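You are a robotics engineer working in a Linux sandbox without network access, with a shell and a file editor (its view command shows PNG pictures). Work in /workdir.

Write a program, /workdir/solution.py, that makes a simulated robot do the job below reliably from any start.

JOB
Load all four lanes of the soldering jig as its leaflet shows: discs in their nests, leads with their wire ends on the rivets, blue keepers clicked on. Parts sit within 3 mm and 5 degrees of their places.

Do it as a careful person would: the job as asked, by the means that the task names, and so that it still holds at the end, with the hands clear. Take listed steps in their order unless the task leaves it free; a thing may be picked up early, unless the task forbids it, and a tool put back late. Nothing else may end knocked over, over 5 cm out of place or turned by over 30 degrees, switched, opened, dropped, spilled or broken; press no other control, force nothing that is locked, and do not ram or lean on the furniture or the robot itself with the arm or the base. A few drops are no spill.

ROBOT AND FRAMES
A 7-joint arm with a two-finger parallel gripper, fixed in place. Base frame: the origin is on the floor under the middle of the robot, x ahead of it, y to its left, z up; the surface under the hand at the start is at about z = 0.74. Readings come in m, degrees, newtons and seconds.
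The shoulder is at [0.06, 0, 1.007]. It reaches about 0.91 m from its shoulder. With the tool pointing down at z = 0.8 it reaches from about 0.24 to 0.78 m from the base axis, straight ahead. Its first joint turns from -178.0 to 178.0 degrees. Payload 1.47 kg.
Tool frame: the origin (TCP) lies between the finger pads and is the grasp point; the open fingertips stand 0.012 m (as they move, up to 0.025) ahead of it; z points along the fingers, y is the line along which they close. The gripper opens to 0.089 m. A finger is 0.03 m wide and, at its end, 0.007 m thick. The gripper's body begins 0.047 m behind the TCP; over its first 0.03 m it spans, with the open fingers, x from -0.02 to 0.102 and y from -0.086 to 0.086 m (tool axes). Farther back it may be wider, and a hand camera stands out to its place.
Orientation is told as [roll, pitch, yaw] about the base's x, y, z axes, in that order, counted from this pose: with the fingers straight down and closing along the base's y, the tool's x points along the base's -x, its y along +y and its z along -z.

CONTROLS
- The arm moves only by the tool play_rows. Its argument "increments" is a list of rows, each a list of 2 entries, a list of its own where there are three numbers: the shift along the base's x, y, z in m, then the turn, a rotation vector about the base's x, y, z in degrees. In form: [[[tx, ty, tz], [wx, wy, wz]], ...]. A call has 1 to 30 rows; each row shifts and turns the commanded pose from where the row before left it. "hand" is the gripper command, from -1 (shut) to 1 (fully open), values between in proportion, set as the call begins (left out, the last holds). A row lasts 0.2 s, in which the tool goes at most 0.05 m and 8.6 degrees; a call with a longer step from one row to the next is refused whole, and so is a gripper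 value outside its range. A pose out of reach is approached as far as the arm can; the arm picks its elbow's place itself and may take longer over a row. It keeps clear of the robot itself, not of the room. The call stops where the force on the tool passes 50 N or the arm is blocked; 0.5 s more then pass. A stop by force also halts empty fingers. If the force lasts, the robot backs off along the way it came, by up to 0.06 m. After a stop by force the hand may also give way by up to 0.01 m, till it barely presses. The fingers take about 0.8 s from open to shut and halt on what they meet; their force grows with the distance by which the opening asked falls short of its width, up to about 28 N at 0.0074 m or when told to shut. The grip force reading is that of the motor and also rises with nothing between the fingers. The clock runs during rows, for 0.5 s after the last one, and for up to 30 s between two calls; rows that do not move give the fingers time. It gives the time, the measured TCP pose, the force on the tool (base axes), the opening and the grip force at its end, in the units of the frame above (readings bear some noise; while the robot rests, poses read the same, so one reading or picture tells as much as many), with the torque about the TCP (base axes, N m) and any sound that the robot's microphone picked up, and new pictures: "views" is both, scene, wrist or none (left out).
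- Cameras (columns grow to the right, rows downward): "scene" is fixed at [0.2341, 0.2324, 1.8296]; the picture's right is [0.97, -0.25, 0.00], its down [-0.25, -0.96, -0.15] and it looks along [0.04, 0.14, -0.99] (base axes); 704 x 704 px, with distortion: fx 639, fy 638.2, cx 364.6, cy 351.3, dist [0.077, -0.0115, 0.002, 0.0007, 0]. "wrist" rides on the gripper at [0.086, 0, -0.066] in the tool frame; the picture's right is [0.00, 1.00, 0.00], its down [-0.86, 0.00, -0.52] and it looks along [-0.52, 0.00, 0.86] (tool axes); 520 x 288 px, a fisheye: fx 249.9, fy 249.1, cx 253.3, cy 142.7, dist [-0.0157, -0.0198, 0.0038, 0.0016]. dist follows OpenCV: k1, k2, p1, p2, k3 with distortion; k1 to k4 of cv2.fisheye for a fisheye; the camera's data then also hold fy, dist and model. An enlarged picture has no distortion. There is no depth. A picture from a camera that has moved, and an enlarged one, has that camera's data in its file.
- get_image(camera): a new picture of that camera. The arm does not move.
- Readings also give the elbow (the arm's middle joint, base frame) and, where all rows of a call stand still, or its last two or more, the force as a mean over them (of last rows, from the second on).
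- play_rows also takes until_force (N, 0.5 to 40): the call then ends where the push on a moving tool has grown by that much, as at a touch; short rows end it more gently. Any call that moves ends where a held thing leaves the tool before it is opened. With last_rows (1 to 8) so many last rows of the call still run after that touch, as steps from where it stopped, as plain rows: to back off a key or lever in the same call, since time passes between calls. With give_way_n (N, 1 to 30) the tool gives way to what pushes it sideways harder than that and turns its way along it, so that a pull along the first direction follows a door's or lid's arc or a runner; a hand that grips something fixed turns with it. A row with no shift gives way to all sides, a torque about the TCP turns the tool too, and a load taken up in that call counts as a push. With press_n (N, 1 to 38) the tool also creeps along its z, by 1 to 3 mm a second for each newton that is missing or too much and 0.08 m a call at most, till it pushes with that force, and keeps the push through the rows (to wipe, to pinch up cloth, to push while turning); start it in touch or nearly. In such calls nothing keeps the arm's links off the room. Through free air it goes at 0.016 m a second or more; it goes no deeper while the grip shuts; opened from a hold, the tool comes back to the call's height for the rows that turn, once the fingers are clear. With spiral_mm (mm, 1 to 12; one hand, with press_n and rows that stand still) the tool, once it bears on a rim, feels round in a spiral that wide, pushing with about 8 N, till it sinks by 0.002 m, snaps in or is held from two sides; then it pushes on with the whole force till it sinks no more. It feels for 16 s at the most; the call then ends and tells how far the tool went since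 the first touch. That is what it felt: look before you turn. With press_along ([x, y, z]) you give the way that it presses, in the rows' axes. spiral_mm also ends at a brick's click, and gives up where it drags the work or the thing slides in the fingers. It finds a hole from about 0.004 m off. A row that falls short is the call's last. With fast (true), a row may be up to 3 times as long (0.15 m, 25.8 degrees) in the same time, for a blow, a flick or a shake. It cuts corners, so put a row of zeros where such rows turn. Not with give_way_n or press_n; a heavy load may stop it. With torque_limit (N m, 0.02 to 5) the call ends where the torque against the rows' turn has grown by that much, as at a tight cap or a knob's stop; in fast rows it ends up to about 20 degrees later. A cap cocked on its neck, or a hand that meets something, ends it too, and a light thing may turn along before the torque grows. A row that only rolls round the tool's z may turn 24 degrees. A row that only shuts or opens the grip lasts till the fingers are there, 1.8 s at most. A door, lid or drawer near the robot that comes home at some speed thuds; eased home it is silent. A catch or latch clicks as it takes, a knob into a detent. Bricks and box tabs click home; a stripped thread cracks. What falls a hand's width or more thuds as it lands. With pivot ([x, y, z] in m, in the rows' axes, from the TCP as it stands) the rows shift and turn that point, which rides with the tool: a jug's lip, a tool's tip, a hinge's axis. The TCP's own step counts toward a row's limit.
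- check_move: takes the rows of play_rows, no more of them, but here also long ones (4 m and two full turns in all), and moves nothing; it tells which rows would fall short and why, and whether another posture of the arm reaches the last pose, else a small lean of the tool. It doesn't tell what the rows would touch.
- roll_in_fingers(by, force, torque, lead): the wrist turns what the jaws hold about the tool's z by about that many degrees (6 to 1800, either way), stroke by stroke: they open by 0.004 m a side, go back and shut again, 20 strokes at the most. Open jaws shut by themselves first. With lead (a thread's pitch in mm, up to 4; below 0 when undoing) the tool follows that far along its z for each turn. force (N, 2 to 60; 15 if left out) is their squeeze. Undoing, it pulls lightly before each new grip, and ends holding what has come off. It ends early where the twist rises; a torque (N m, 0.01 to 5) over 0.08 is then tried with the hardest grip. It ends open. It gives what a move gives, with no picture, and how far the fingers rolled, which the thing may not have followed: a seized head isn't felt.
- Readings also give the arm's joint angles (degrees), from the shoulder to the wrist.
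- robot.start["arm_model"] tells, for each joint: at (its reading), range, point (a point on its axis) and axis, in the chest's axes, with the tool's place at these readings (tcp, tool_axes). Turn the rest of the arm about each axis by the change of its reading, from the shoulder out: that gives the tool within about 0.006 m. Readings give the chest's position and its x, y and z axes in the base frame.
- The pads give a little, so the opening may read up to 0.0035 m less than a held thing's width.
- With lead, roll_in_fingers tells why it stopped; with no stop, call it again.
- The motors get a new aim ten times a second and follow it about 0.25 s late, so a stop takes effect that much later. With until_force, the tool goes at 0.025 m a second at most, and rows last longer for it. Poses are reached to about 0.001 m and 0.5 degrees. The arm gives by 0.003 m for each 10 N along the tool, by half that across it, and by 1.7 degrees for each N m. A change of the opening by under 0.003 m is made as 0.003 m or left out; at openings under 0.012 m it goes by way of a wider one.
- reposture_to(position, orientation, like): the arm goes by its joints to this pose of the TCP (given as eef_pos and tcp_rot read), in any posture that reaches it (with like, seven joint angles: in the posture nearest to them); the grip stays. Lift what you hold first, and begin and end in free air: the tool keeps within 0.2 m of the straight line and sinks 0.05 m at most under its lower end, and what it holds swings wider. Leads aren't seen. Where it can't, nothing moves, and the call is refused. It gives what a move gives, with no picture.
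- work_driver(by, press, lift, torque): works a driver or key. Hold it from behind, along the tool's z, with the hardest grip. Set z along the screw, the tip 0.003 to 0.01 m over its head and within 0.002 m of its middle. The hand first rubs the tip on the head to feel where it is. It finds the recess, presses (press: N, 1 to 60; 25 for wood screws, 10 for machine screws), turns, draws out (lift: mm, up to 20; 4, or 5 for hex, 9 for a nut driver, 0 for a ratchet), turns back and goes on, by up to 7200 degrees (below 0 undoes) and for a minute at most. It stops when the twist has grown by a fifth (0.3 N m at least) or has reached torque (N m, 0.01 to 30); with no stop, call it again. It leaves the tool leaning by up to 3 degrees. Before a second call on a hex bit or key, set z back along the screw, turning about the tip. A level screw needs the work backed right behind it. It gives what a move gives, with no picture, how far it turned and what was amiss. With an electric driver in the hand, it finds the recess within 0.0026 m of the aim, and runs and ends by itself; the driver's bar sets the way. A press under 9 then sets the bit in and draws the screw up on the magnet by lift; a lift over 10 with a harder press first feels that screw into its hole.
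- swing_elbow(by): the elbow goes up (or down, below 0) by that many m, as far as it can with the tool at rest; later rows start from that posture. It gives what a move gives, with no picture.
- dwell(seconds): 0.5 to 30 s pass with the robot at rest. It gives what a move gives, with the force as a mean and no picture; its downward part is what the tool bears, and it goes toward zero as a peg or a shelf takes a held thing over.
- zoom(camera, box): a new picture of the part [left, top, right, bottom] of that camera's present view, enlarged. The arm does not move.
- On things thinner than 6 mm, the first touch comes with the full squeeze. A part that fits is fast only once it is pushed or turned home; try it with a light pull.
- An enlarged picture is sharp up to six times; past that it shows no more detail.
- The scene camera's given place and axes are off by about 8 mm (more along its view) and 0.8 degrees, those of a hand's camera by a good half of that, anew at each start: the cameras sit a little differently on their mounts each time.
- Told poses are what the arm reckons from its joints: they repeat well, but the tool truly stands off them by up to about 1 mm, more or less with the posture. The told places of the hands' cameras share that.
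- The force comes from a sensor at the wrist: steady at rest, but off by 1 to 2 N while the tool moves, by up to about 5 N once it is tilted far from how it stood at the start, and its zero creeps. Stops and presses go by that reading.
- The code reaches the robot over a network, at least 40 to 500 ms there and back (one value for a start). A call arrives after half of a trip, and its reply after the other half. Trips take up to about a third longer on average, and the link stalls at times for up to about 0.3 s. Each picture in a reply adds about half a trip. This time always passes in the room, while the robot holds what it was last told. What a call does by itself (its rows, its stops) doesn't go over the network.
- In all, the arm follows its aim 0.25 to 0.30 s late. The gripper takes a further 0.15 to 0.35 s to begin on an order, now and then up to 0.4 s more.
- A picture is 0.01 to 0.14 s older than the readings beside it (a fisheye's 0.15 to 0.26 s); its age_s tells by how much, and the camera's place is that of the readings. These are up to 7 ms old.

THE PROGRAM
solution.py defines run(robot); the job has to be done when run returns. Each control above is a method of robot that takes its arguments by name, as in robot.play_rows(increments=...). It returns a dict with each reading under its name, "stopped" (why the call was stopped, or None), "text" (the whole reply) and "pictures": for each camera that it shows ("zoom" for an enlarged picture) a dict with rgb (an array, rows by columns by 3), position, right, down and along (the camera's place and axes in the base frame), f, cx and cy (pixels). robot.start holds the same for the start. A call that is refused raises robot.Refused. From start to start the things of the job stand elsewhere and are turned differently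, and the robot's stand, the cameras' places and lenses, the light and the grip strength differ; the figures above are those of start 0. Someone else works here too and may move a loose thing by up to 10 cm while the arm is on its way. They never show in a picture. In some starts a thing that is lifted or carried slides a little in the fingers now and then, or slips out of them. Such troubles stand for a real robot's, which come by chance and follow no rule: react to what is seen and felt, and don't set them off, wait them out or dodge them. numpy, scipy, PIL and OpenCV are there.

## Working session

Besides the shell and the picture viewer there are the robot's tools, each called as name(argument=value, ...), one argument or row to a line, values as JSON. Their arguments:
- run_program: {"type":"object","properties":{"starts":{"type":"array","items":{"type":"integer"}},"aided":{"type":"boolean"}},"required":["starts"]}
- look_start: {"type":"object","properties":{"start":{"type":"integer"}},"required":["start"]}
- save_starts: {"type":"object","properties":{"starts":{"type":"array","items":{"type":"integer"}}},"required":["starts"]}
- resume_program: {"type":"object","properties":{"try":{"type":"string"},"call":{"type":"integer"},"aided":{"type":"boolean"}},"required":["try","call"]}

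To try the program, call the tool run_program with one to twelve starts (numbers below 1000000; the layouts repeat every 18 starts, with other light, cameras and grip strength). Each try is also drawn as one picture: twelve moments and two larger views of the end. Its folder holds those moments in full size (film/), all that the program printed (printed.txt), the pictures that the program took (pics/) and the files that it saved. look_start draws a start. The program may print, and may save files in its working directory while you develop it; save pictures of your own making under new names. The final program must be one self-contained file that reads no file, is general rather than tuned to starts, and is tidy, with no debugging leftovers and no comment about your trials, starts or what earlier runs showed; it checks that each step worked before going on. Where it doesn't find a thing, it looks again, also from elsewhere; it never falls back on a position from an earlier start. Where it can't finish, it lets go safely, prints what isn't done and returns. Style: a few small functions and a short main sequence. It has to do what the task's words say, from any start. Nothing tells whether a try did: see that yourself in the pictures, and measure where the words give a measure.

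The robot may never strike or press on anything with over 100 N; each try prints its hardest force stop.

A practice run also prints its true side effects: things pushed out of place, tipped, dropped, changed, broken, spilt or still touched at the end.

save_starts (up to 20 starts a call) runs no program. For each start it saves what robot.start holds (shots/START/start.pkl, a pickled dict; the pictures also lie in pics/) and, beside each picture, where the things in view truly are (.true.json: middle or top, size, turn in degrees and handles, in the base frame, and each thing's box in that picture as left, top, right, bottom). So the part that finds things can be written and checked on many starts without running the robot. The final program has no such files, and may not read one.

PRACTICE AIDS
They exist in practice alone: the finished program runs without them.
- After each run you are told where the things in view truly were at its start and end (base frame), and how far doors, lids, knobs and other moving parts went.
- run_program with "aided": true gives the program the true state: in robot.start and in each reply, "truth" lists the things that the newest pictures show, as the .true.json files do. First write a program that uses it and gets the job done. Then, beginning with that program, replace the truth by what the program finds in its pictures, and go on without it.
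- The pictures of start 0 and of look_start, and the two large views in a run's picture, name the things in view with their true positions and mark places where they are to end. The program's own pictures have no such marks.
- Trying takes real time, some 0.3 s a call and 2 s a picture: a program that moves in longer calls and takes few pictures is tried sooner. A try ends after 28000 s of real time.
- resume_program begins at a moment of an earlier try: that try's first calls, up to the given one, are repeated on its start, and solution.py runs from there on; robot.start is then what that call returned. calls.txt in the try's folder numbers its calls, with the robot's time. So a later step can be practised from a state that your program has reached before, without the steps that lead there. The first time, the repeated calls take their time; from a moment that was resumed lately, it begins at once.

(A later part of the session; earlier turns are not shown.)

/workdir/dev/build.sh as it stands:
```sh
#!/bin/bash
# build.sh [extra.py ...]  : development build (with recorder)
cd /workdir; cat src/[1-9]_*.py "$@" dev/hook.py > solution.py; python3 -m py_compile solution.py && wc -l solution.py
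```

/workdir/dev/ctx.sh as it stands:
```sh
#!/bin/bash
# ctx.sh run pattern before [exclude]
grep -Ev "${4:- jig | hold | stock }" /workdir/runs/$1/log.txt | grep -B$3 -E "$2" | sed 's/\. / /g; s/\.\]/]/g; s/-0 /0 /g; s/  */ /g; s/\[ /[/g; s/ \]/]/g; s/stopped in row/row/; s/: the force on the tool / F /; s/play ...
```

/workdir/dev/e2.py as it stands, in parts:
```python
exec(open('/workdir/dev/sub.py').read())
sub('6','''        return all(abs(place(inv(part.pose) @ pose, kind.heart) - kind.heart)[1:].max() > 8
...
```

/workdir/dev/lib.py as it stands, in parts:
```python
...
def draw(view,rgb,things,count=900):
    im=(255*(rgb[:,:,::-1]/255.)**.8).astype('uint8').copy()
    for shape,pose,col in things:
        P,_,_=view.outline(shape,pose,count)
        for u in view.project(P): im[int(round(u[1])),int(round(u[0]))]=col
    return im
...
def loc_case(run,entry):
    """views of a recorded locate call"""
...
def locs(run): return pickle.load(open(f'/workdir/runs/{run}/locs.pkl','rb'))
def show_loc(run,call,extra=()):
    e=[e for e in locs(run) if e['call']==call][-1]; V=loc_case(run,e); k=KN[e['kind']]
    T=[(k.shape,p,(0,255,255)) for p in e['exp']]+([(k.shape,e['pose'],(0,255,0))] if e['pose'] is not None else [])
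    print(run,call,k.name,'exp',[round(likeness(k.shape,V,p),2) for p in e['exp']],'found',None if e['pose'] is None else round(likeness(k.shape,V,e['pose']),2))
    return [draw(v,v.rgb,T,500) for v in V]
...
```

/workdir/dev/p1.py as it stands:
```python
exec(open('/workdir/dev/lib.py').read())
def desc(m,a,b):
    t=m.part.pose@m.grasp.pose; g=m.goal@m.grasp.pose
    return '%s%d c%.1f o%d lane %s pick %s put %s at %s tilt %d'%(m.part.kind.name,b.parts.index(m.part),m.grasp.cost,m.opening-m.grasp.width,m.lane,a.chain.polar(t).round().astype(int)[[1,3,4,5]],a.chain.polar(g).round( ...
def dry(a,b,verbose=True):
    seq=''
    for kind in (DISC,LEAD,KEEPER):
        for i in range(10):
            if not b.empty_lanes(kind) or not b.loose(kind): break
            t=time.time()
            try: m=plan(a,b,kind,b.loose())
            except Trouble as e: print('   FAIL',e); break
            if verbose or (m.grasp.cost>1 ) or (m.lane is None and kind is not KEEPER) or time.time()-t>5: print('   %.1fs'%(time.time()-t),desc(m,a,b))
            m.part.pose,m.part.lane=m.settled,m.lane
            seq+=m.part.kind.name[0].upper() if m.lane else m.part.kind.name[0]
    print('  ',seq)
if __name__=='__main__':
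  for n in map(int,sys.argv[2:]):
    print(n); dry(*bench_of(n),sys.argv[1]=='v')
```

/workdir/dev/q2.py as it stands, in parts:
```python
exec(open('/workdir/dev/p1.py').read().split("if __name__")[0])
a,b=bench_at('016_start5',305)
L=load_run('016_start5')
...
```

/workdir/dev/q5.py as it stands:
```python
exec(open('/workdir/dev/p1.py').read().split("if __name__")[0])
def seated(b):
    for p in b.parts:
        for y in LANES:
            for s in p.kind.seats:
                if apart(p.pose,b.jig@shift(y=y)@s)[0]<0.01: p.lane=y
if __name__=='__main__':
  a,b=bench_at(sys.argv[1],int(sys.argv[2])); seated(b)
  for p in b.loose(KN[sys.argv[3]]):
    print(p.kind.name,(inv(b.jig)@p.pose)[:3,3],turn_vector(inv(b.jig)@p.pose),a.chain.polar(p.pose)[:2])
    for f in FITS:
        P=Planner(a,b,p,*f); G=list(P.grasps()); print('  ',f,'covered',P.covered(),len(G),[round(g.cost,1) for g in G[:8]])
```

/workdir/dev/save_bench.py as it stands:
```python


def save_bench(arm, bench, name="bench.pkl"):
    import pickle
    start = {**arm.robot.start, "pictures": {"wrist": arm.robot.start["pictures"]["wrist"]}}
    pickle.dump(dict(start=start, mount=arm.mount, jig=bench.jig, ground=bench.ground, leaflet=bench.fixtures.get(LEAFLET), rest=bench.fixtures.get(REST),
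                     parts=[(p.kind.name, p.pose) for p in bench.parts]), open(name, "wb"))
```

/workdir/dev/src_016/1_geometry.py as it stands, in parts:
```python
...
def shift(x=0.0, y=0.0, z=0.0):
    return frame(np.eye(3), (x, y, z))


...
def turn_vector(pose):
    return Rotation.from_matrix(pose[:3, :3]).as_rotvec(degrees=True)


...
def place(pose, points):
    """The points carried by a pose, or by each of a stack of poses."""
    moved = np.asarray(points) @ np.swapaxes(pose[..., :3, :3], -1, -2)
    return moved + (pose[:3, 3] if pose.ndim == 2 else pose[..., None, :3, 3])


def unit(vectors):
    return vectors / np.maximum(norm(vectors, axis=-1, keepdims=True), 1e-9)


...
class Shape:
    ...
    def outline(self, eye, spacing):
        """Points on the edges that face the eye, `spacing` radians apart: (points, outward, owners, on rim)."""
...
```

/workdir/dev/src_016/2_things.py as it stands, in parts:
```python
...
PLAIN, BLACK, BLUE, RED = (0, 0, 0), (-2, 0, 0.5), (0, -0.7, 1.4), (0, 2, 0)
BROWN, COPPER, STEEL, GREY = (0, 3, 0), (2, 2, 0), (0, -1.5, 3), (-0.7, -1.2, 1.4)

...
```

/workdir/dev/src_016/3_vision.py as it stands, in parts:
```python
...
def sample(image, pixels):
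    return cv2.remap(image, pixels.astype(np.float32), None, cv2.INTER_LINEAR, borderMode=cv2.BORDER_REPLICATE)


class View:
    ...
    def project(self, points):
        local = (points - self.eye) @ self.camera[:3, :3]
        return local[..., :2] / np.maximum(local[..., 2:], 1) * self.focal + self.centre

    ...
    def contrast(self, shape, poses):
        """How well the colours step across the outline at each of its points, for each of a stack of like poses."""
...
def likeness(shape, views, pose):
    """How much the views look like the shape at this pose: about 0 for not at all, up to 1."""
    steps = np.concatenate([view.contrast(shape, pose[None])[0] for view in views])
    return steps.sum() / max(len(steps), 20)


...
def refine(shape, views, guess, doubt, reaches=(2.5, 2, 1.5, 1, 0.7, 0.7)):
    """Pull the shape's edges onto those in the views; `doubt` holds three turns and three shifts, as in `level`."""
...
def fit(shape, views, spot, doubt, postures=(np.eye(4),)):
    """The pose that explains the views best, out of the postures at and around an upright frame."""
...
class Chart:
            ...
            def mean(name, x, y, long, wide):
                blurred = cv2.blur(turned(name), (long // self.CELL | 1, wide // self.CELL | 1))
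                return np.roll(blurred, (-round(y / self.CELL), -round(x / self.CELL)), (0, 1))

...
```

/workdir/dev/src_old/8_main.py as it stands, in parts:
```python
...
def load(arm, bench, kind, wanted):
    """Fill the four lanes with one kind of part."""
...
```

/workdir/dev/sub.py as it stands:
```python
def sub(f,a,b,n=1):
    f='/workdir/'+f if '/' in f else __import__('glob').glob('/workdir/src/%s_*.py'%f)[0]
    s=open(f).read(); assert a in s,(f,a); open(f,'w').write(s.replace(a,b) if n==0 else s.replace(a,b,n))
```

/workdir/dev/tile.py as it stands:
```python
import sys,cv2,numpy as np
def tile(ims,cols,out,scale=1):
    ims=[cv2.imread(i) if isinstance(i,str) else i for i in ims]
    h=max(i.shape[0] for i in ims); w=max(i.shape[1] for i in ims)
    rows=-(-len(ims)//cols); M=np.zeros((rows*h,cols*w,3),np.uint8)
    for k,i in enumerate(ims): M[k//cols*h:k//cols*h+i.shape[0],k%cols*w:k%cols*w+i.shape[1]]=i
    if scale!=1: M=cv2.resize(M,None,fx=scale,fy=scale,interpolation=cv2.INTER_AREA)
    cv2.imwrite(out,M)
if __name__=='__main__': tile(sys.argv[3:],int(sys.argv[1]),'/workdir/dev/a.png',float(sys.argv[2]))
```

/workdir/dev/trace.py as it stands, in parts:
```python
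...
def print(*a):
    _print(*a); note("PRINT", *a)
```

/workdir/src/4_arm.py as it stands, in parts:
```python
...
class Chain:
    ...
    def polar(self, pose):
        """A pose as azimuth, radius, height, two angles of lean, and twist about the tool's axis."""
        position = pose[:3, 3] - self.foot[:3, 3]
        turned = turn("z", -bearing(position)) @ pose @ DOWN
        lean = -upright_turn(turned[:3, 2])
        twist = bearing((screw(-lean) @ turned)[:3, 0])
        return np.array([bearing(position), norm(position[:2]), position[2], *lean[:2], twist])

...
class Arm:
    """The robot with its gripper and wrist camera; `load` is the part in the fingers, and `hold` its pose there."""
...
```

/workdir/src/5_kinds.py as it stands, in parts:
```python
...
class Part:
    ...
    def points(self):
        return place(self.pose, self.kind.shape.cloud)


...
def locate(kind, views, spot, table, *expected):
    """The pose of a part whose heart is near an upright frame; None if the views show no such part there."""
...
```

```bash
cd /workdir; cat > dev/q6.py <<'E'
exec(open('/workdir/dev/lib.py').read())
A=[];names=[]
for r in sorted(glob.glob('runs/01[67]*')):
    L=pickle.load(open(r+'/calls.pkl','rb'))
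    class R: start={**L[0][2]}
    a=Arm(R)
    for i,(n,k,v) in enumerate(L):
        if n=='play_rows':
            a.reading=v; w=place(a.pose,(0,0,-300))-a.chain.points[1]; q=v['joint angles']
            A.append([norm(w[:2]),w[2],*q,*a.chain.polar(a.pose)[[1,3,4,5]],1000*v['elbow'][2]]); names.append((r[5:],i))
A=np.array(A); print(a.chain.points[1])
im=np.full((600,800,3),255,'uint8')
for x in A[np.argsort(abs(A[:,4]))]:
    c=(200,200,200) if abs(x[4])<30 else (0,160,0) if abs(x[4])<50 else (255,0,0) if abs(x[4])<80 else (0,0,255)
    cv2.circle(im,(int(x[0]),int(450-x[1])),2,c,-1)
for t in range(0,800,100): cv2.line(im,(t,0),(t,600),(0,0,0),1); cv2.line(im,(0,t+50),(800,t+50),(0,0,0),1)
cv2.imwrite('dev/a.png',im)
last=None
for n,x in zip(names,A):
    if abs(x[4])>55 and not(last and last[0]==n[0] and n[1]-last[1]<25): print(n,x.round().astype(int).tolist()); last=n
print(A[:,-1].min())
E
python3 dev/q6.py | sed 's/, /,/g' | head -40
```

```text
[  60.1    0.  1007.1]
('016_start0',460) [274,-16,77,46,-55,146,-17,-64,42,539,1,-62,1,1187]
('017_start23',1) [403,373,81,56,-123,110,46,104,136,403,0,0,-178,1193]
('017_start24',333) [241,-35,149,-45,-131,155,6,-58,-40,477,7,-53,7,1191]
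('017_start24',471) [244,-35,-88,-48,127,155,-7,-56,46,479,-8,-53,-9,1180]
('017_start24',547) [200,-114,148,-63,-141,151,-13,-78,-44,469,8,-66,7,1102]
('017_start24',581) [200,-113,148,-63,-141,152,-13,-78,-44,469,8,-66,7,1102]
('017_start24',615) [200,-114,148,-63,-142,151,-13,-78,-43,469,8,-66,7,1103]
('017_start24',649) [200,-113,148,-63,-142,151,-13,-78,-44,469,8,-66,7,1103]
('017_start26',1) [428,374,97,-23,-59,108,-20,84,-138,429,0,0,155,1287]
1059.0
```

View /workdir/dev/a.png

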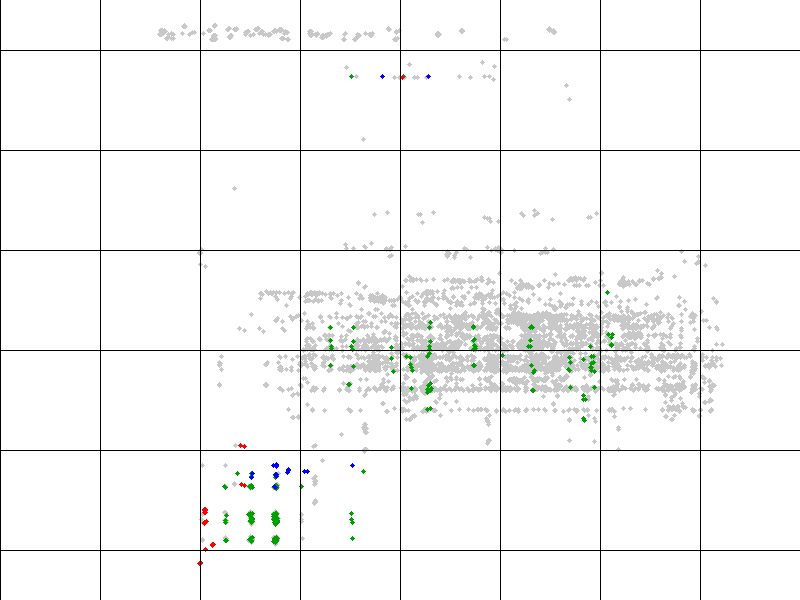

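```bash
cd /workdir; python3 dev/q5.py 017_start30 $(ls runs/017_start30 | grep bench | tail -1 | tr -dc 0-9) keeper | sed 's/np.float64//g'; dev/ctx.sh 017_start30 "not where" 2; echo; dev/ctx.sh 017_start23 "no free way|slipped" 3 | head -30;  dev/ctx.sh 017_start23 "squarely" 2 | head -8
```

```text
keeper [ 128.61 -182.68   -6.82] [  0.15  -9.33 106.58] [-25.04 653.33]
   (14, 4) covered True 2 [0.0, 0.0]
   (8, 1) covered True 2 [0.0, 0.0]
   (4, 0) covered True 2 [0.0, 0.0]
 378.4 seat [0.1 -0.6 -0.1] [0 0.3 0.1]
 386.9 examine #224 lead none
 386.9 !! the lead is not where it was.
--
 439.3 call 249  {uf3} row 8 F [0.5147, 0.326, 0.7708] [-0.6, -0.6, 0.8]
 452.4 examine #258 lead none
 452.4 !! the lead is not where it was.

 379.0 examine #255 lead [-1.2 -1.4 0.3] [-0.2 0.1 0.1] like 0.50
 379.0 MOVE lead c5.0 o14 lane None pick [795 -14 -23 -61] put [475 -5 31 164] from [-114 352 24] to [104 -164]
 392.5 picked w 9.5 [0 0 -0] [-0.1 0.1 0]
 392.5 !! there is no free way for the arm.
--
 428.7 examine #281 lead [-1.7 -0.4 -0.3] [-0.2 -0.2 -0.2] like 0.52
 428.7 MOVE lead c5.0 o14 lane None pick [795 -12 -24 -57] put [475 -5 31 164] from [-115 346 24] to [104 -164]
 443.5 picked w 9.5 [0.3 0 -0.1] [0 0.1 0]
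 443.5 !! there is no free way for the arm.
--
 481.8 examine #307 lead [-1.6 -0.5 -0.6] [-0.2 -0.2 0] like 0.55
 481.8 MOVE lead c5.0 o14 lane None pick [795 -11 -25 -52] put [475 -5 31 164] from [-114 339 24] to [104 -164]
 498.1 picked w 9.5 [-0.4 0 -0.3] [0.3 0.2 0]
 498.1 !! there is no free way for the arm.
--
 535.2 examine #333 lead [-1.6 -1.4 1] [-0.1 0.4 0.3] like 0.53
 535.2 MOVE lead c5.0 o14 lane None pick [795 -9 -25 -49] put [475 -5 31 164] from [-113 333 24] to [104 -164]
 549.9 picked w 9.5 [-0.2 0 0.5] [-0.2 0.1 0.2]
 549.9 !! there is no free way for the arm.
--
 820.0 MOVE keeper c0.0 o14 lane None pick [280 0 0 123] put [517 0 -62 0] from [-138 -241 6] to [98 -246]
 829.3 picked w 16.0 [-0.1 0 0.4] [0 -0.1 0]
 832.4 call 521  {} row 13: the held thing left t [0.4519, 0.1492, 0.8256] [1.1, -1.1, 0.7]
 832.4 !! the keeper slipped out of the fingers.
 857.2 examine #537 keeper [-2.8 2 19.4] [-117.7 8.2 -134.9] like 0.41
 857.2 MOVE keeper c0.0 o14 lane None pick [465 8 -4 33] put [467 0 -62 0] from [-12 -157 19] to [19 -163]
 867.6 !! the fingers did not shut squarely on the keeper.
--
 892.0 examine #559 keeper [-0.2 -0.9 1] [-3 -0.7 0.7] like 0.43
 892.0 MOVE keeper c0.0 o14 lane -26 pick [441 1 0 38] put [521 0 0 -39] from [-11 -155 11] to [0 -26]
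 900.9 !! the fingers did not shut squarely on the keeper.
--
```

```bash
cd /workdir; for s in 20 26 28; do echo == $s; dev/ctx.sh 017_start$s PRINT.Set 3; done; echo == 22; dev/ctx.sh 017_start22 PRINT.Set 24 " jig | hold | stock |call " | grep -v lower | head -30;  dev/ctx.sh 017_start22 "did not go" 26 | grep lower
```

```text
== 20
 392.2 examine #256 lead [-0.4 -0.4 0.2] [0 0.1 0] like 0.51
 392.2 seat [-0.6 -0.6 0.1] [0 0.1 0.1]
 404.3 examine #262 lead none
 404.3 !! the lead is not where it was.
== 26
 366.7 picked w 9.5 [0.1 0 -0.7] [0 0 0.1]
 377.9 call 253  {uf3} row 8 F [0.4728, 0.2428, 0.7719] [0.5, 0.6, -0.1]
 386.3 examine #262 lead none
 386.3 !! the lead is not where it was.
== 28
 101.1 seat [-1 0.3 -0.3] [0.6 -0.6 0.8]
 110.7 examine #58 disc [-0.4 1.3 0] [0 0 0.1] like 0.72
 110.7 MOVE disc c0.0 o14 lane 26 pick [624 -19 -20 -44] put [560 -2 -27 -3] from [89 -280 0] to [85 26]
 120.7 !! the fingers did not shut squarely on the disc.
--
 242.5 MOVE disc c0.0 o14 lane -78 pick [351 -22 -16 -53] put [564 3 -27 7] from [-147 -146 0] to [84 -78]
 253.2 picked w 27.9 [-0.1 0 0.5] [-0.4 0 -0.1]
 256.2 call 143  {} row 12: the held thing left t [0.492, -0.1005, 0.8485] [-0.4, 0.1, 0.2]
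 256.2 !! the disc slipped out of the fingers.
== 22
 187.3 examine #90 disc [0.2 -1.2 0] [0.1 -0.5 -1] like 0.66
 187.3 seat [-0.2 -1.2 -0.6] [0.1 -0.4 -0.9]
 197.2 examine #96 disc [0.4 0.9 0] [0 0 -1.7] like 0.65
 197.2 MOVE disc c1.2 o14 lane -26 pick [262 8 26 -17] put [559 1 -27 -178] from [-231 -149 0] to [85 -26]
 209.1 picked w 28.1 [-0.3 0 0.4] [0 0 -0.1]
 217.4 steady [0.1 -0.2 0.3] [0 0 1.1] 0.64 slid [1.2 -0.2 -0.3] [0.1 -1.2 1.2] 0.63
 240.1 examine #116 disc [-2.7 0.2 0.2] [-0.5 1 0] like 0.61
 240.1 seat [-1 0.2 0.5] [-0.4 1 -0.1]
 253.5 examine #123 disc [-1.7 -0.7 0] [0 0 0.5] like 0.66
 253.5 MOVE disc c0.0 o8 lane -78 pick [599 26 -8 74] put [563 4 -27 8] from [130 -67 0] to [85 -78]
 267.4 picked w 28.1 [0.2 0 -0.5] [0.1 -0.1 0]
 272.7 steady [-0.8 0.2 -1.5] [0 0 -1.3] 0.65 slid [-0.8 0.2 -1.7] [-0.3 0 -1.3] 0.65
 328.3 !! the disc did not go into its place.
--
 555.0 seat [0.4 -0.7 0] [0 0.2 -0.2]
 564.9 examine #298 lead [1.3 -0.3 0.8] [0 0.5 0] like 0.49
 564.9 MOVE lead c0.8 o14 lane 78 pick [484 1 1 -28] put [395 0 0 -12] from [-120 188 10] to [-185 77]
 577.7 picked w 9.1 [-0.9 0 -0.1] [0.1 0 -0.1]
 580.9 steady [0 0.3 0] [0 0 -0.1] 0.38 slid [-1.8 -1.3 -5.2] [0 -1.5 0.4] 0.30
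 597.4 examine #317 lead [0.6 -0.9 0.3] [0 0.1 0] like 0.56
 597.4 seat [0.1 -0.6 0.2] [0 0.2 0]
 609.5 SURVEY #326 LLLLkkkkDDDD
 627.2 examine #332 keeper [0 1.2 0.9] [0.4 0 0] like 0.69
 627.2 MOVE keeper c0.0 o14 lane None pick [347 0 0 -157] put [517 0 -62 0] from [-138 -187 6] to [1 -241]
 640.3 picked w 16.1 [0.1 0 -0.1] [0.1 0 0.2]
 666.8 examine #351 keeper [0 0.7 0] [0 0 0] like 0.59
 666.8 MOVE keeper c0.0 o14 lane 78 pick [514 0 0 0] put [462 0 0 -10] from [1 -242 0] to [0 77]
 677.8 picked w 16.1 [-0.3 0 0.3] [-0.1 0 0]
 682.4 steady [0.9 0.3 -0.1] [0 0 0.1] 0.68 slid [2.2 -0.2 -2.4] [-1 2.9 -0.5] 0.72
 690.1 spiral [0.8 0 0.8]
 277.4 lower 0.0 0.0 [0.1 0 7.7]
 282.5 lower -1.0 -1.0 [-0.8 -0.6 6.7]
 287.4 lower -0.5 1.5 [-1 1.1 6.8]
 292.4 lower 0.5 -1.5 [0.2 -0.9 7.9]
 297.2 lower 0.5 1.5 [-0.1 1.1 7.6]
 302.1 lower 1.5 1.0 [2.5 1.2 10.2]
 307.1 lower 0.0 -2.5 [-0.7 -2.4 7.2]
 311.9 lower 1.5 -2.0 [1.5 -1.3 9.4]
 317.0 lower -1.5 2.5 [-1.3 2.6 6.5]
 321.9 lower 0.5 3.0 [0.2 3.1 8.4]
 326.9 lower 1.0 -3.0 [0.7 -3.5 9]
```

```bash
cd /workdir; cat > dev/lowers.py <<'E'
import glob,re,sys,numpy as np
num=lambda s:[float(x) for x in re.findall(r'-?\d+\.?\d*',s)]
for want in sys.argv[2:]:
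  print(want); D=[]
  for r in sorted(glob.glob('/workdir/runs/%s*'%sys.argv[1])):
    out=[]; kind=None
    for l in open(r+'/log.txt'):
        if 'MOVE' in l: kind=l.split()[2]; seq=None
        if kind!=want: continue
        if ' hold #' in l: h=num(l.split('#')[1])[1:4]
        if ' jig ' in l: j=num(l.split('jig')[1])[:3]
        if ' lower ' in l or ' spiral ' in l:
            if seq is None: seq=[]; out.append((h,j,seq))
            seq.append(num(l.split('[')[1]))
    D+=[s[-1][2] for _,_,s in out]
    print(r[-2:],' '.join('%d(%.1f,%.1f|h%.1f,%.1f j%.1f,%.1f)'%(len(s),*s[-1][:2],h[0],h[2],j[0],j[1]) if len(s)>1 else '1(h%.1f,%.1f j%.1f)'%(h[0],h[2],j[0]) for h,j,s in out))
  print(np.percentile(D,[0,10,50,90,98,100]))
E
python3 dev/lowers.py 017 disc lead keeper
```

```text
disc
19 1(h-0.2,-0.2 j-0.3) 1(h-0.6,-0.6 j-0.0) 1(h-0.8,-0.5 j-1.3) 1(h-1.0,-0.3 j-0.8)
20 1(h-0.4,-1.5 j-0.2) 1(h-1.1,-1.0 j-0.3) 1(h-1.2,-0.8 j-0.0) 1(h-1.1,-1.1 j-0.5)
21 1(h-0.5,-0.0 j-0.4) 1(h-0.6,-0.2 j0.2) 1(h-0.6,-0.7 j-0.2) 1(h-0.9,-0.3 j0.1)
22 5(-0.9,-1.3|h-1.2,-1.7 j0.1,0.5) 1(h-1.4,-1.7 j-0.7) 1(h0.1,0.3 j-1.1) 11(0.7,-3.5|h-0.8,-1.5 j0.5,-0.2) 1(h-1.4,-1.4 j-0.8)
23 1(h0.1,-1.0 j-1.0) 1(h0.1,0.5 j-0.6) 1(h0.2,0.0 j-0.5) 1(h0.1,-0.1 j-0.4)
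24 5(-1.4,-1.7|h-1.2,-2.7 j-0.2,0.2) 1(h-1.4,-0.8 j-0.3)
26 1(h-1.1,-1.1 j-0.2) 1(h-2.2,-0.6 j0.2) 1(h-1.3,-0.9 j0.0) 1(h-1.1,-0.7 j-0.4)
28 1(h0.8,-3.1 j-1.0) 1(h-1.0,-0.6 j-0.8) 1(h-1.4,-0.3 j-0.3) 1(h-0.6,-0.6 j-0.7)
30 1(h0.4,0.2 j-0.1) 1(h-0.2,0.4 j-0.2) 1(h0.1,0.0 j-0.3) 1(h0.2,0.2 j-0.5)
31 1(h-0.4,-0.6 j-0.1) 1(h-0.5,-0.5 j0.1) 1(h-0.3,-0.2 j0.2) 1(h-1.2,-0.5 j-0.0)
33 1(h-0.6,0.0 j-0.1) 1(h-0.5,-0.3 j0.0) 1(h-0.5,0.2 j0.2) 1(h-0.6,-1.8 j0.2)
34 1(h-0.4,-1.0 j0.2) 1(h-0.5,-0.6 j0.3) 2(-1.1,-0.6|h-0.7,-0.9 j0.0,-0.6) 1(h-1.1,-0.6 j-0.2)
[-2.1  -1.14 -0.5   0.54  3.02  9.  ]
lead
19 1(h0.0,-0.0 j0.9) 1(h0.0,0.0 j0.1) 1(h0.0,0.0 j0.1) 1(h0.0,-0.0 j-0.3)
20 1(h0.0,0.0 j-0.1) 2(-0.4,0.2|h0.0,0.0 j0.1,0.1) 1(h0.0,0.0 j0.1) 1(h0.0,-0.0 j-0.1)
21 1(h0.0,0.0 j0.2) 1(h0.0,-0.0 j-0.0) 2(0.2,-0.1|h0.0,-0.0 j0.0,0.1) 1(h0.0,-0.0 j-0.1)
22 1(h0.0,0.0 j-0.3) 2(-0.7,0.7|h0.0,-0.0 j-0.3,0.1) 1(h0.0,0.0 j0.1) 1(h0.0,0.0 j0.3)
23 1(h0.0,0.0 j-0.5) 1(h0.0,-0.0 j0.0) 1(h0.0,0.0 j-0.3) 1(h0.0,-0.0 j-0.4)
24 
26 1(h0.0,0.0 j-0.5) 1(h0.0,0.0 j-0.1) 2(-0.4,0.5|h0.0,-0.0 j-0.1,0.0) 1(h0.0,-0.0 j-0.4)
28 1(h0.0,-0.0 j0.5) 1(h0.0,-0.0 j-0.1) 1(h0.0,-0.0 j-0.5) 1(h0.0,0.0 j-0.4)
30 1(h0.0,-0.0 j-0.2) 2(-0.1,0.2|h0.0,0.0 j-0.4,0.1) 1(h0.0,0.0 j-0.1) 1(h0.0,0.0 j0.4)
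31 1(h0.0,-0.0 j0.5) 1(h0.0,0.0 j0.1) 1(h0.0,-0.0 j-0.2) 2(2.0,0.0|h0.0,0.0 j-0.5,-0.5)
33 2(-0.7,0.0|h0.0,0.0 j0.4,-0.4) 1(h0.0,-0.0 j0.0) 1(h0.0,0.0 j-0.4) 1(h0.0,-0.0 j-0.1)
34 1(h0.0,-0.0 j-0.1) 1(h0.0,-0.0 j-0.2) 2(-1.0,-0.4|h0.0,-0.0 j-0.0,-0.4) 2(-1.2,0.0|h0.0,0.0 j-0.1,-0.2)
[-1.4   -0.71   0.3    1.17   1.614  1.7  ]
keeper
19 2(0.6,0.1|h0.1,0.1 j-0.1,0.2) 1(h0.3,-0.5 j-0.3) 2(0.9,0.9|h0.5,-0.7 j0.3,0.4) 2(0.6,0.1|h0.5,0.0 j0.6,0.4)
20 2(0.4,-0.5|h0.9,-0.4 j0.3,-0.2) 2(0.6,-1.4|h0.6,-0.6 j0.2,-0.2) 2(0.6,-1.1|h0.8,-0.5 j-0.2,-0.1) 2(-0.3,-1.0|h0.8,-0.4 j-0.3,-0.3)
21 2(0.6,0.1|h-0.2,0.4 j-0.2,0.0) 2(0.5,0.1|h-0.1,0.0 j-0.1,0.0) 2(0.1,0.1|h-0.3,0.1 j0.2,-0.0) 2(0.4,-0.4|h0.0,0.5 j0.2,0.1)
22 2(0.8,-0.0|h0.9,-0.1 j0.4,-0.8) 2(0.8,-0.9|h1.5,-0.5 j0.4,-0.6) 2(0.8,-0.9|h1.2,-0.3 j-0.0,-0.9) 2(0.8,-1.1|h1.0,-0.4 j-0.1,-0.6)
23 1(h0.5,-2.5 j-0.7) 1(h0.3,-1.4 j-0.5) 1(h-0.7,-2.5 j-0.2)
24 
26 2(-0.6,-1.6|h0.5,0.1 j-0.1,-0.8) 2(0.7,-1.7|h0.6,-0.6 j-0.5,-0.4) 2(-0.2,0.6|h-0.2,0.5 j-0.3,-0.1) 2(0.1,-0.7|h0.5,0.6 j-0.4,-0.1)
28 2(0.6,-0.3|h0.3,-0.3 j-0.3,0.6) 2(-0.2,0.7|h0.1,-0.4 j-0.2,0.3) 2(0.6,-0.4|h0.2,-0.3 j0.3,0.2) 2(0.4,-1.0|h0.2,-0.6 j0.4,0.1)
30 2(-0.2,0.2|h0.1,0.1 j0.3,-0.5) 1(h-0.0,-0.4 j-0.0) 1(h-0.2,-0.1 j-0.3)
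31 1(h-0.4,0.5 j-0.7) 1(h-0.4,0.4 j-0.2) 2(0.0,0.3|h-0.4,0.2 j0.2,0.4) 2(0.1,-0.3|h0.1,-0.0 j0.5,0.2)
33 1(h0.1,0.5 j-0.3) 1(h-0.2,0.6 j-0.2) 1(h-0.3,0.4 j-0.0) 1(h-0.4,0.3 j0.1)
34 2(1.4,1.6|h1.4,-1.2 j-0.1,-0.5) 2(-1.9,-0.6|h-1.4,-0.8 j0.0,-0.5) 2(1.5,0.9|h0.8,-0.9 j-0.1,-0.4) 2(1.4,1.3|h1.2,-0.8 j0.0,-0.6)
[-0.7    0.     0.75   1.4    1.818  1.9  ]
```

```bash
cd /workdir; python3 - <<'E'
exec(open('/workdir/dev/lib.py').read())
ims=[]
for r,c in (('017_start20',262),('017_start26',262),('017_start30',224),('017_start30',258)): ims+=show_loc(r,c)
tile(ims,4,'/workdir/dev/a.png',0.62)
E
```

```text
017_start20 262 lead exp [np.float32(0.29)] found None
017_start26 262 lead exp [np.float32(0.2)] found None
017_start30 224 lead exp [np.float32(0.31)] found None
017_start30 258 lead exp [np.float32(0.14)] found None
```

View /workdir/dev/a.png

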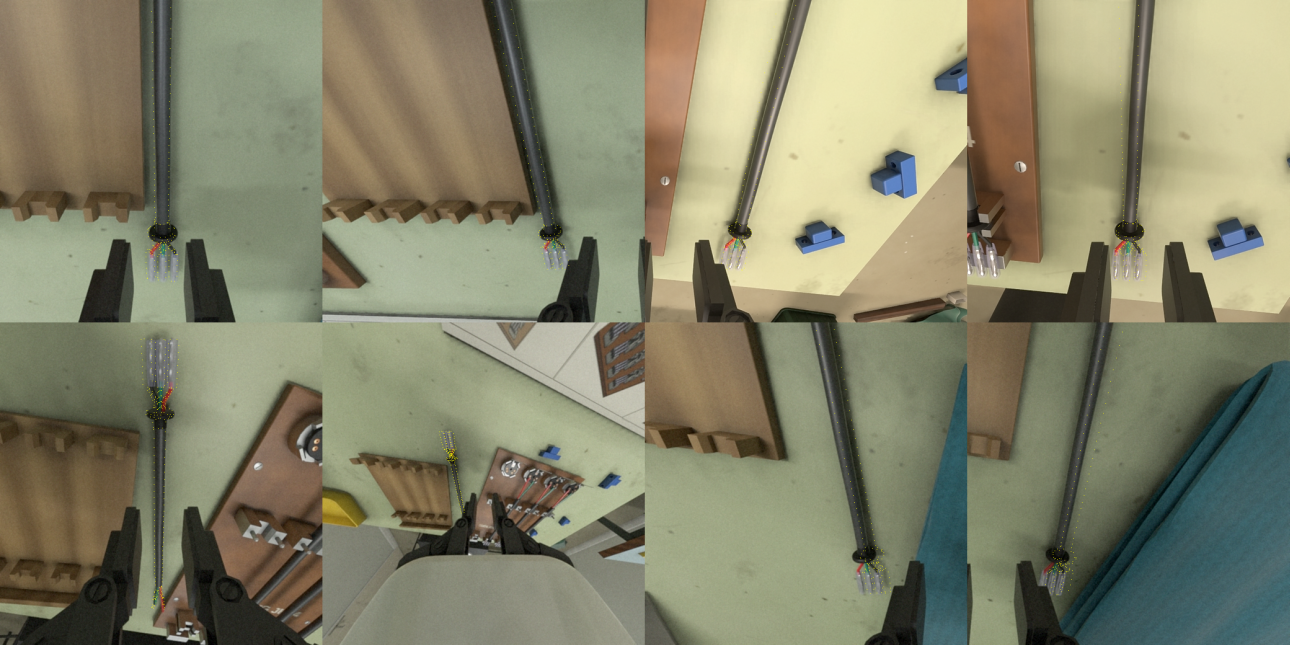

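```bash
cd /workdir; cat > dev/q7.py <<'E'
exec(open('/workdir/dev/lib.py').read())
from multiprocessing import Pool
def changes(V,pose):
    C=[];T=[]
    for v in V:
        points, outward, tints = v.outline(LEAD.shape, pose, 200); k=tints.any(1); points, outward, tints=points[k],outward[k],tints[k]
        if len(points)==0: continue
        step = v.project(points + outward) - v.project(points); step += 1.2 * unit(step); px=v.project(points)[None]
        C.append((sample(v.colour, px - 0.5 * step) - sample(v.colour, px + step))[0]); T.append(tints)
    return np.vstack(C),np.vstack(T)
def one(r):
    out=[]
    for e in locs(r):
        if e['kind']!='lead': continue
        V=loc_case(r,e); p=e['pose']; lab=1
        if p is None:
            P=[refine(LEAD.shape,V,x,LEAD.doubt) for x in e['exp']]+[fit(LEAD.shape,V,e['spot'],LEAD.doubt,[shift(-105)])]
            p=max(P,key=lambda c:likeness(LEAD.shape,V,c)); lab=2 if e['exp'] else 0
        try: out.append((r,e['call'],lab,bool(e['exp']),*changes(V,p),p,float(likeness(LEAD.shape,V,p))))
        except ValueError: pass
    return out
with Pool(2) as P: res=sum(P.map(one,sorted(x[5:] for x in glob.glob('runs/017*'))),[])
pickle.dump(res,open('dev/leadcases.pkl','wb'))
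for lab in (0,1,2):
    v=[x[-1] for x in res if x[2]==lab]; print(lab,len(v),np.percentile(v,[0,5,50,90,100]))
E
python3 dev/q7.py; cat > dev/q8.py <<'E'
import pickle,numpy as np
np.set_printoptions(precision=2,suppress=True,linewidth=170)
res=pickle.load(open('/workdir/dev/leadcases.pkl','rb'))
G=np.float32((-0.7,-1.2,1.4))
def like(x,*ts):
    C,T=x[4],x[5]; s=np.clip((C*T).sum(1),-.5,1); m=(T==G).all(1)
    s[m]=np.clip(np.max([C[m]@t for t in ts],0),-.5,1); return s.sum()/max(len(s),20)
for ts in ([G],[(-2,0,.5)],[(-1.4,-.8,1.4)],[(-1.5,-.5,1.5)],[(-1.2,-.6,2)],[(-1,0,2.5)],[(-1.5,-1.2,1.4)],[(-1,-.5,2.5)],[G,(-2,0,.5)]):
    print(ts,*[np.percentile([like(x,*ts) for x in res if (x[2]>0)==pos and (x[3]==close or not pos)],q) for pos,close,q in ((1,True,[0,3,50]),(1,False,[0,3,50]),(0,0,[50,90,100]))])
E
python3 dev/q8.py
```

```text
0 161 [0.   0.02 0.04 0.07 0.09]
1 172 [0.35 0.38 0.52 0.61 0.68]
2 4 [0.32 0.33 0.42 0.45 0.46]
[array([-0.7, -1.2,  1.4], dtype=float32)] [0.32 0.42 0.55] [0.35 0.36 0.46] [0.04 0.07 0.09]
[(-2, 0, 0.5)] [0.37 0.5  0.6 ] [0.42 0.47 0.61] [0.05 0.09 0.15]
[(-1.4, -0.8, 1.4)] [0.45 0.52 0.65] [0.44 0.45 0.56] [0.05 0.07 0.12]
[(-1.5, -0.5, 1.5)] [0.44 0.53 0.65] [0.45 0.46 0.58] [0.05 0.08 0.13]
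[(-1.2, -0.6, 2)] [0.43 0.51 0.64] [0.44 0.44 0.56] [0.05 0.07 0.11]
[(-1, 0, 2.5)] [0.4  0.49 0.61] [0.43 0.43 0.55] [0.05 0.07 0.1 ]
[(-1.5, -1.2, 1.4)] [0.46 0.53 0.67] [0.45 0.46 0.58] [0.05 0.08 0.12]
[(-1, -0.5, 2.5)] [0.4  0.5  0.63] [0.43 0.43 0.55] [0.05 0.07 0.09]
[array([-0.7, -1.2,  1.4], dtype=float32), (-2, 0, 0.5)] [0.5  0.57 0.67] [0.47 0.5  0.61] [0.07 0.1  0.15]
```

```bash
cd /workdir; python3 - <<'E'
exec(open('/workdir/dev/sub.py').read())
sub('2','(-0.7, -1.2, 1.4)','(-1.5, -1.2, 1.4)')
exec(open('/workdir/dev/lib.py').read())
for r,c in (('017_start20',262),('017_start26',262),('017_start30',224),('017_start30',258)):
    e=[e for e in locs(r) if e['call']==c][-1]; V=loc_case(r,e); k=LEAD; x=e['exp'][0]
    f=lambda p:'%.2f %s %s low %.1f'%(likeness(k.shape,V,p),(inv(x)@p)[:3,3].round(1),turn_vector(inv(x)@p).round(1),place(p,k.shape.corners)[:,2].min()-e['table'])
    print(r,c,'exp',f(x)); print('   ref',f(refine(k.shape,V,x,k.doubt)))
    for i in range(2): print('   fit',f(fit(k.shape,V,e['spot'],k.doubt,[shift(-105)])))
    for i in range(2): p=locate(k,V,e['spot'],e['table'],x); print('   loc',p is not None and f(p))
E
```

```text
017_start20 262 exp 0.34 [0. 0. 0.] [0. 0. 0.] low -0.0
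   ref 0.49 [-1.  -1.  -0.2] [-0.   0.1  0.3] low -0.2
   fit 0.58 [-0.7 -1.1 -1.8] [0.  7.1 0.3] low -30.9
   fit 0.52 [ -9.9  -1.  -14.4] [0.  0.  0.2] low -14.2
   loc False
   loc False
017_start26 262 exp 0.28 [-0.  0.  0.] [ 0. -0.  0.] low 0.0
   ref 0.27 [-0.3 -0.4 -0.6] [ 0.  -0.5 -0.3] low -0.6
   fit 0.60 [1.1 0.7 0.7] [-0.   1.6 -3.7] low 0.5
   fit 0.57 [ 1.1  0.7 -0.2] [-0.1  6.6 -3.8] low -21.9
   loc 0.59 [1.  0.7 0.6] [-0.1  1.5 -3.7] low 0.6
   loc 0.60 [1.1 0.7 0.7] [-0.1  1.6 -3.7] low 0.4
017_start30 224 exp 0.43 [ 0.  0. -0.] [-0. -0. -0.] low -0.0
   ref 0.46 [0.3 0.4 0.7] [ 0.   0.6 -0. ] low 0.7
   fit 0.44 [0.2 0.5 1. ] [ 0.   0.7 -0. ] low 1.0
   fit 0.44 [0.2 0.7 1.1] [ 0.   0.7 -0.1] low 1.1
   loc 0.46 [0.3 0.4 0.7] [ 0.   0.6 -0. ] low 0.7
   loc 0.46 [0.3 0.4 0.7] [ 0.   0.6 -0. ] low 0.7
017_start30 258 exp 0.22 [0. 0. 0.] [-0. -0. -0.] low 0.0
   ref 0.24 [1.3 0.2 1.6] [-0.   1.3 -0.4] low 1.6
   fit 0.61 [-4.9  3.6 -6.3] [-0.   1.  -0.5] low -6.3
   fit 0.55 [-7.   3.5 -6.7] [ 0.   0.8 -0.5] low -6.7
   loc False
   loc False
```

```bash
cd /workdir; python3 - <<'E'
exec(open('/workdir/dev/lib.py').read())
ims=[]
for r,c in (('017_start20',262),('017_start30',258)):
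    e=[e for e in locs(r) if e['call']==c][-1]; V=loc_case(r,e); k=LEAD; x=e['exp'][0]
    p=fit(k.shape,V,e['spot'],k.doubt,[shift(-105)])
    print([(inv(x)@v.camera)[:3,3].round() for v in V],(inv(x)@p)[:3,3],turn_vector(inv(x)@p),[(v.contrast(k.shape,q[None]).mean().round(2),v.contrast(k.shape,q[None]).size) for q in (p,refine(k.shape,V,x,k.doubt)) for v in V])
    ims+=[draw(v,v.rgb,[(k.shape,p,(0,255,255))],1500) for v in V]
tile(ims,4,'/workdir/dev/a.png',0.75)
E
```

```text
[array([117.,  -1., 158.]), array([117., -66., 157.])] [-0.71 -1.1  -1.84] [0.02 7.15 0.31] [(np.float32(0.73), 51), (np.float32(0.4), 41), (np.float32(0.69), 50), (np.float32(0.25), 43)]
[array([118., -64., 156.]), array([117.,  65., 157.])] [-4.81  3.6  -6.23] [ 0.01  1.01 -0.57] [(np.float32(0.52), 42), (np.float32(0.67), 47), (np.float32(0.34), 47), (np.float32(0.14), 45)]
```

View /workdir/dev/a.png

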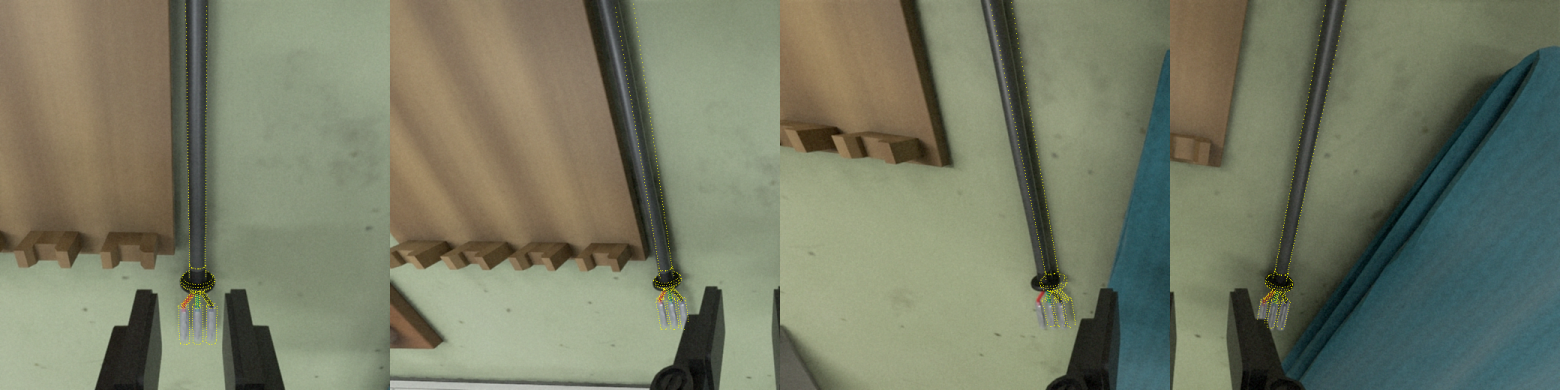

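```bash
cd /workdir; ls runs/017_start23 | tr '\n' ' '; sed -i "s/a,b=bench_at('016_start5',305)/a,b=bench_at('017_start23',276)/" dev/q2.py; python3 dev/q2.py 2>&1 | cut -c1-200 | head -20
```

```text
bench_024.pkl bench_157.pkl bench_276.pkl bench_302.pkl bench_328.pkl bench_355.pkl bench_389.pkl bench_532.pkl bench_554.pkl bench_576.pkl bench_670.pkl bench_694.pkl bench_717.pkl bench_740.pkl bench_763.pkl bench_785.pkl calls.pkl calls.txt film film.png locs.pkl log.txt pics printed.txt solution.py lead11 c5.0 o14 lane None pick [796 -12 -24 -57] put [475  -5  31 164] at [ 104 -164] tilt 0
[ 66.87  65.44  -5.97  51.56 -12.28  40.44  68.69]
64 2000 [[50, 44, 39, 31, 28, 25, 26, 17, 8, 0, -9, -18, -26, -34, -41, -47, -52, -56, -58, -87, -83, -57, -86, -81, -52, -65, -34, -24, -13, -15, -13, 23, 46, 59, 64]]
64 560 [[55, 58, 54, 55, 57, 58, 59, 60, 59, 60, 57, 54, 49, 43, 36], [39, 39, 38, 35, 35, 35, 33, 25, 12, 15, 14, 6, -3, -13, -22, -31, -41, -56, -66, -82, -97, -101, -97, -101, -100, -96, -67, -62, 
64 490 [[57, 59, 58, 59, 63, 66, 68, 70, 70, 70, 69, 67, 66, 63, 78, 70, 39, 20], [34, 27, 29, 25, 25, 26, 31, 21, 17, 20, 14, 7, -2, -13, -24, -38, -50, -62, -70, -56, -62, -72, -86, -98, -100, -73, 
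64 420 [[58, 59, 55, 59, 63, 67, 70, 73, 75, 76, 76, 77, 76, 76, 94, 86, 60, 44, 45, 50, 32], [34, 35, 28, 29, 29, 28, 25, 21, 15, 10, 5, 7, -2, -10, -18, -26, -36, -55, -77, -75, -80, -62, -65, -68, 
85 2000 [[71, 65, 60, 52, 49, 46, 47, 38, 29, 20, 11, 2, -5, -13, -20, -26, -31, -34, -37, -65, -62, -35, -64, -60, -29, -44, -34, -3, 7, 5, 7, 44, 67, 80, 85]]
85 560 [[77, 80, 75, 76, 78, 79, 80, 80, 80, 81, 78, 75, 70, 64, 57], [58, 59, 58, 56, 55, 55, 54, 45, 32, 28, 34, 25, 15, 6, -2, -11, -19, -32, -44, -57, -74, -79, -79, -72, -75, -73, -45, -39, -32, 
85 490 [[79, 80, 79, 80, 84, 87, 88, 90, 90, 89, 88, 87, 84, 79, 97, 60, 41], [54, 47, 48, 45, 43, 43, 48, 43, 33, 34, 30, 23, 14, 4, -7, -18, -31, -45, -55, -51, -44, -68, -75, -76, -73, -49, -45, -4
85 420 [[80, 82, 81, 83, 87, 91, 94, 96, 98, 99, 99, 101, 99, 96, 118, 104, 67, 59, 71, 53], [54, 53, 47, 46, 46, 44, 44, 36, 31, 25, 17, 7, 2, -6, -16, -31, -33, -45, -46, -53, -63, -58, -45, -46, -4
120 2000 [[106, 100, 95, 87, 84, 82, 82, 73, 65, 55, 46, 38, 29, 22, 15, 9, 4, 0, -1, -29, -26, 1, -28, -24, 6, -7, 0, 32, 43, 41, 42, 80, 103, 116, 120]]
120 560 [[112, 116, 111, 111, 113, 115, 116, 116, 115, 116, 113, 109, 105, 99, 92], [93, 93, 92, 90, 87, 83, 88, 83, 69, 59, 64, 55, 45, 36, 27, 19, 11, 0, -12, -24, -41, -44, -22, -26, -38, -33, -3, 
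120 490 [[114, 119, 115, 115, 119, 122, 124, 125, 126, 126, 128, 125, 122, 118, 114, 126, 95, 76], [88, 81, 81, 80, 74, 72, 71, 75, 71, 60, 58, 53, 46, 37, 27, 15, 4, -8, -22, -29, -42, -32, -22, -34,
120 420 [[117, 124, 121, 121, 126, 131, 134, 137, 139, 142, 141, 140, 138, 135, 157, 142, 104, 103, 107, 88], [88, 88, 79, 77, 80, 77, 66, 59, 51, 44, 36, 29, 18, 11, 6, -3, 0, 4, -5, -16, -27, -29, -
320 2000 [False, True]
320 560 [False, True, True]
320 490 [False, True, True]
320 420 [False, True, True, True]
```

```bash
cd /workdir; python3 - <<'E'
import json
d=json.load(open('shots/0/pics/000_scene.true.json')); print([k for k in d])
for t in d['things']:
    if 'lead' in t['name'] or 'rest' in t['name']: print(json.dumps(t))
E
ls runs/017_start21/film | tr '\n' ' '
```

```text
['time_s', 'things']
{"name": "straight holder lead", "centre": [0.176, 0.591, 0.766], "size": [0.023, 0.315, 0.02], "yaw": -42.0, "tilt": 0, "foot_top_z": [0.756, 0.776], "box": [224, 168, 322, 331]}
{"name": "straight holder lead", "centre": [0.138, 0.669, 0.747], "size": [0.023, 0.315, 0.02], "yaw": -54.0, "tilt": 2, "foot_top_z": [0.733, 0.762], "box": [179, 147, 307, 284]}
{"name": "straight holder lead", "centre": [0.239, 0.535, 0.766], "size": [0.023, 0.315, 0.02], "yaw": -42.0, "tilt": 0, "foot_top_z": [0.756, 0.776], "box": [268, 190, 365, 349]}
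{"name": "straight holder lead", "centre": [0.441, 0.484, 0.755], "size": [0.023, 0.315, 0.02], "yaw": -130.0, "tilt": 0, "foot_top_z": [0.744, 0.765], "box": [409, 254, 526, 313]}
{"name": "lead rest", "centre": [0.199, 0.522, 0.754], "size": [0.17, 0.235, 0.028], "yaw": -42.0, "tilt": 0, "foot_top_z": [0.74, 0.768], "box": [222, 206, 343, 348]}
00_0s.png 01_39s.png 02_82s.png 03_120s.png 04_169s.png 05_218s.png 06_306s.png 07_381s.png 08_534s.png 09_733s.png 10_814s.png 11_944s.png 
```

```bash
cd /workdir; python3 - <<'E'
import json
for n in range(18):
    d=json.load(open(f'shots/{n}/pics/000_scene.true.json'))['things']
    print(n,[(t['tilt'],round(t['centre'][2]-.74,3)) for t in d if 'holder lead' in t['name']],[t['tilt'] for t in d if 'disc' in t['name']],[t['tilt'] for t in d if 'keeper' in t['name']])
print({t['name'] for t in d})
E
```

```text
0 [(0, 0.026), (2, 0.007), (0, 0.026), (0, 0.015)] [0, 0, 0, 0] [90, 90, 90, 90]
1 [(0, 0.026), (0, 0.026), (2, 0.007), (2, 0.016)] [0, 0, 0, 0] [90, 90, 90, 90]
2 [(2, 0.007), (0, 0.026), (0, 0.026), (13, 0.017)] [0, 0, 0, 0] [90, 90, 90, 90]
3 [(0, 0.026), (2, 0.007), (0, 0.026), (2, 0.007)] [0, 0, 0, 0] [90, 90, 90, 90]
4 [(6, 0.017), (0, 0.026), (2, 0.016), (2, 0.007)] [0, 0, 0, 0] [90, 90, 90, 90]
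5 [(5, 0.015), (0, 0.026), (0, 0.026), (2, 0.017)] [0, 0, 0, 0] [90, 90, 90, 90]
6 [(2, 0.007), (5, 0.021), (0, 0.026), (0, 0.026)] [0, 0, 0, 0] [90, 90, 90, 90]
7 [(0, 0.026), (0, 0.026), (0, 0.026), (2, 0.017)] [0, 0, 0, 0] [90, 90, 90, 90]
8 [(2, 0.007), (0, 0.026), (0, 0.026), (0, 0.026)] [0, 0, 0, 0] [90, 90, 90, 90]
9 [(22, 0.025), (2, 0.007), (0, 0.026), (0, 0.026)] [0, 0, 0, 0] [90, 90, 90, 90]
10 [(0, 0.026), (2, 0.007), (0, 0.026), (4, 0.012)] [0, 0, 0, 0] [90, 90, 90, 90]
11 [(0, 0.026), (0, 0.026), (0, 0.026), (2, 0.017)] [0, 0, 0, 0] [90, 90, 90, 90]
12 [(0, 0.026), (0, 0.026), (0, 0.026), (40, 0.009)] [0, 0, 0, 0] [90, 90, 90, 90]
13 [(0, 0.026), (2, 0.007), (0, 0.026), (0, 0.015)] [0, 0, 0, 0] [90, 90, 90, 90]
14 [(0, 0.026), (2, 0.007), (0, 0.026), (0, 0.026)] [0, 0, 0, 0] [90, 90, 90, 90]
15 [(0, 0.026), (2, 0.007), (0, 0.026), (11, 0.013)] [0, 0, 0, 0] [90, 90, 90, 90]
16 [(0, 0.026), (0, 0.026), (0, 0.026), (7, 0.014)] [0, 0, 0, 0] [90, 90, 90, 90]
17 [(2, 0.007), (0, 0.026), (0, 0.026), (0, 0.026)] [0, 0, 0, 0] [90, 90, 90, 90]
{'blue keeper', 'lead rest', 'black holder disc', 'straight holder lead'}
```

```bash
cd /workdir; cat > dev/final_truth.py <<'E'


_run0 = run
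def run(robot):
    _run0(robot)
    t = robot.get_image(camera="scene").get("truth")
    t = t["things"] if isinstance(t, dict) else t
    if t: print("tilts", {k: [x["tilt"] for x in t if x["name"].endswith(k)] for k in ("disc", "lead", "keeper")})
E
dev/build.sh dev/save_bench.py dev/trace.py dev/final_truth.py
```

```text
1419 solution.py
```

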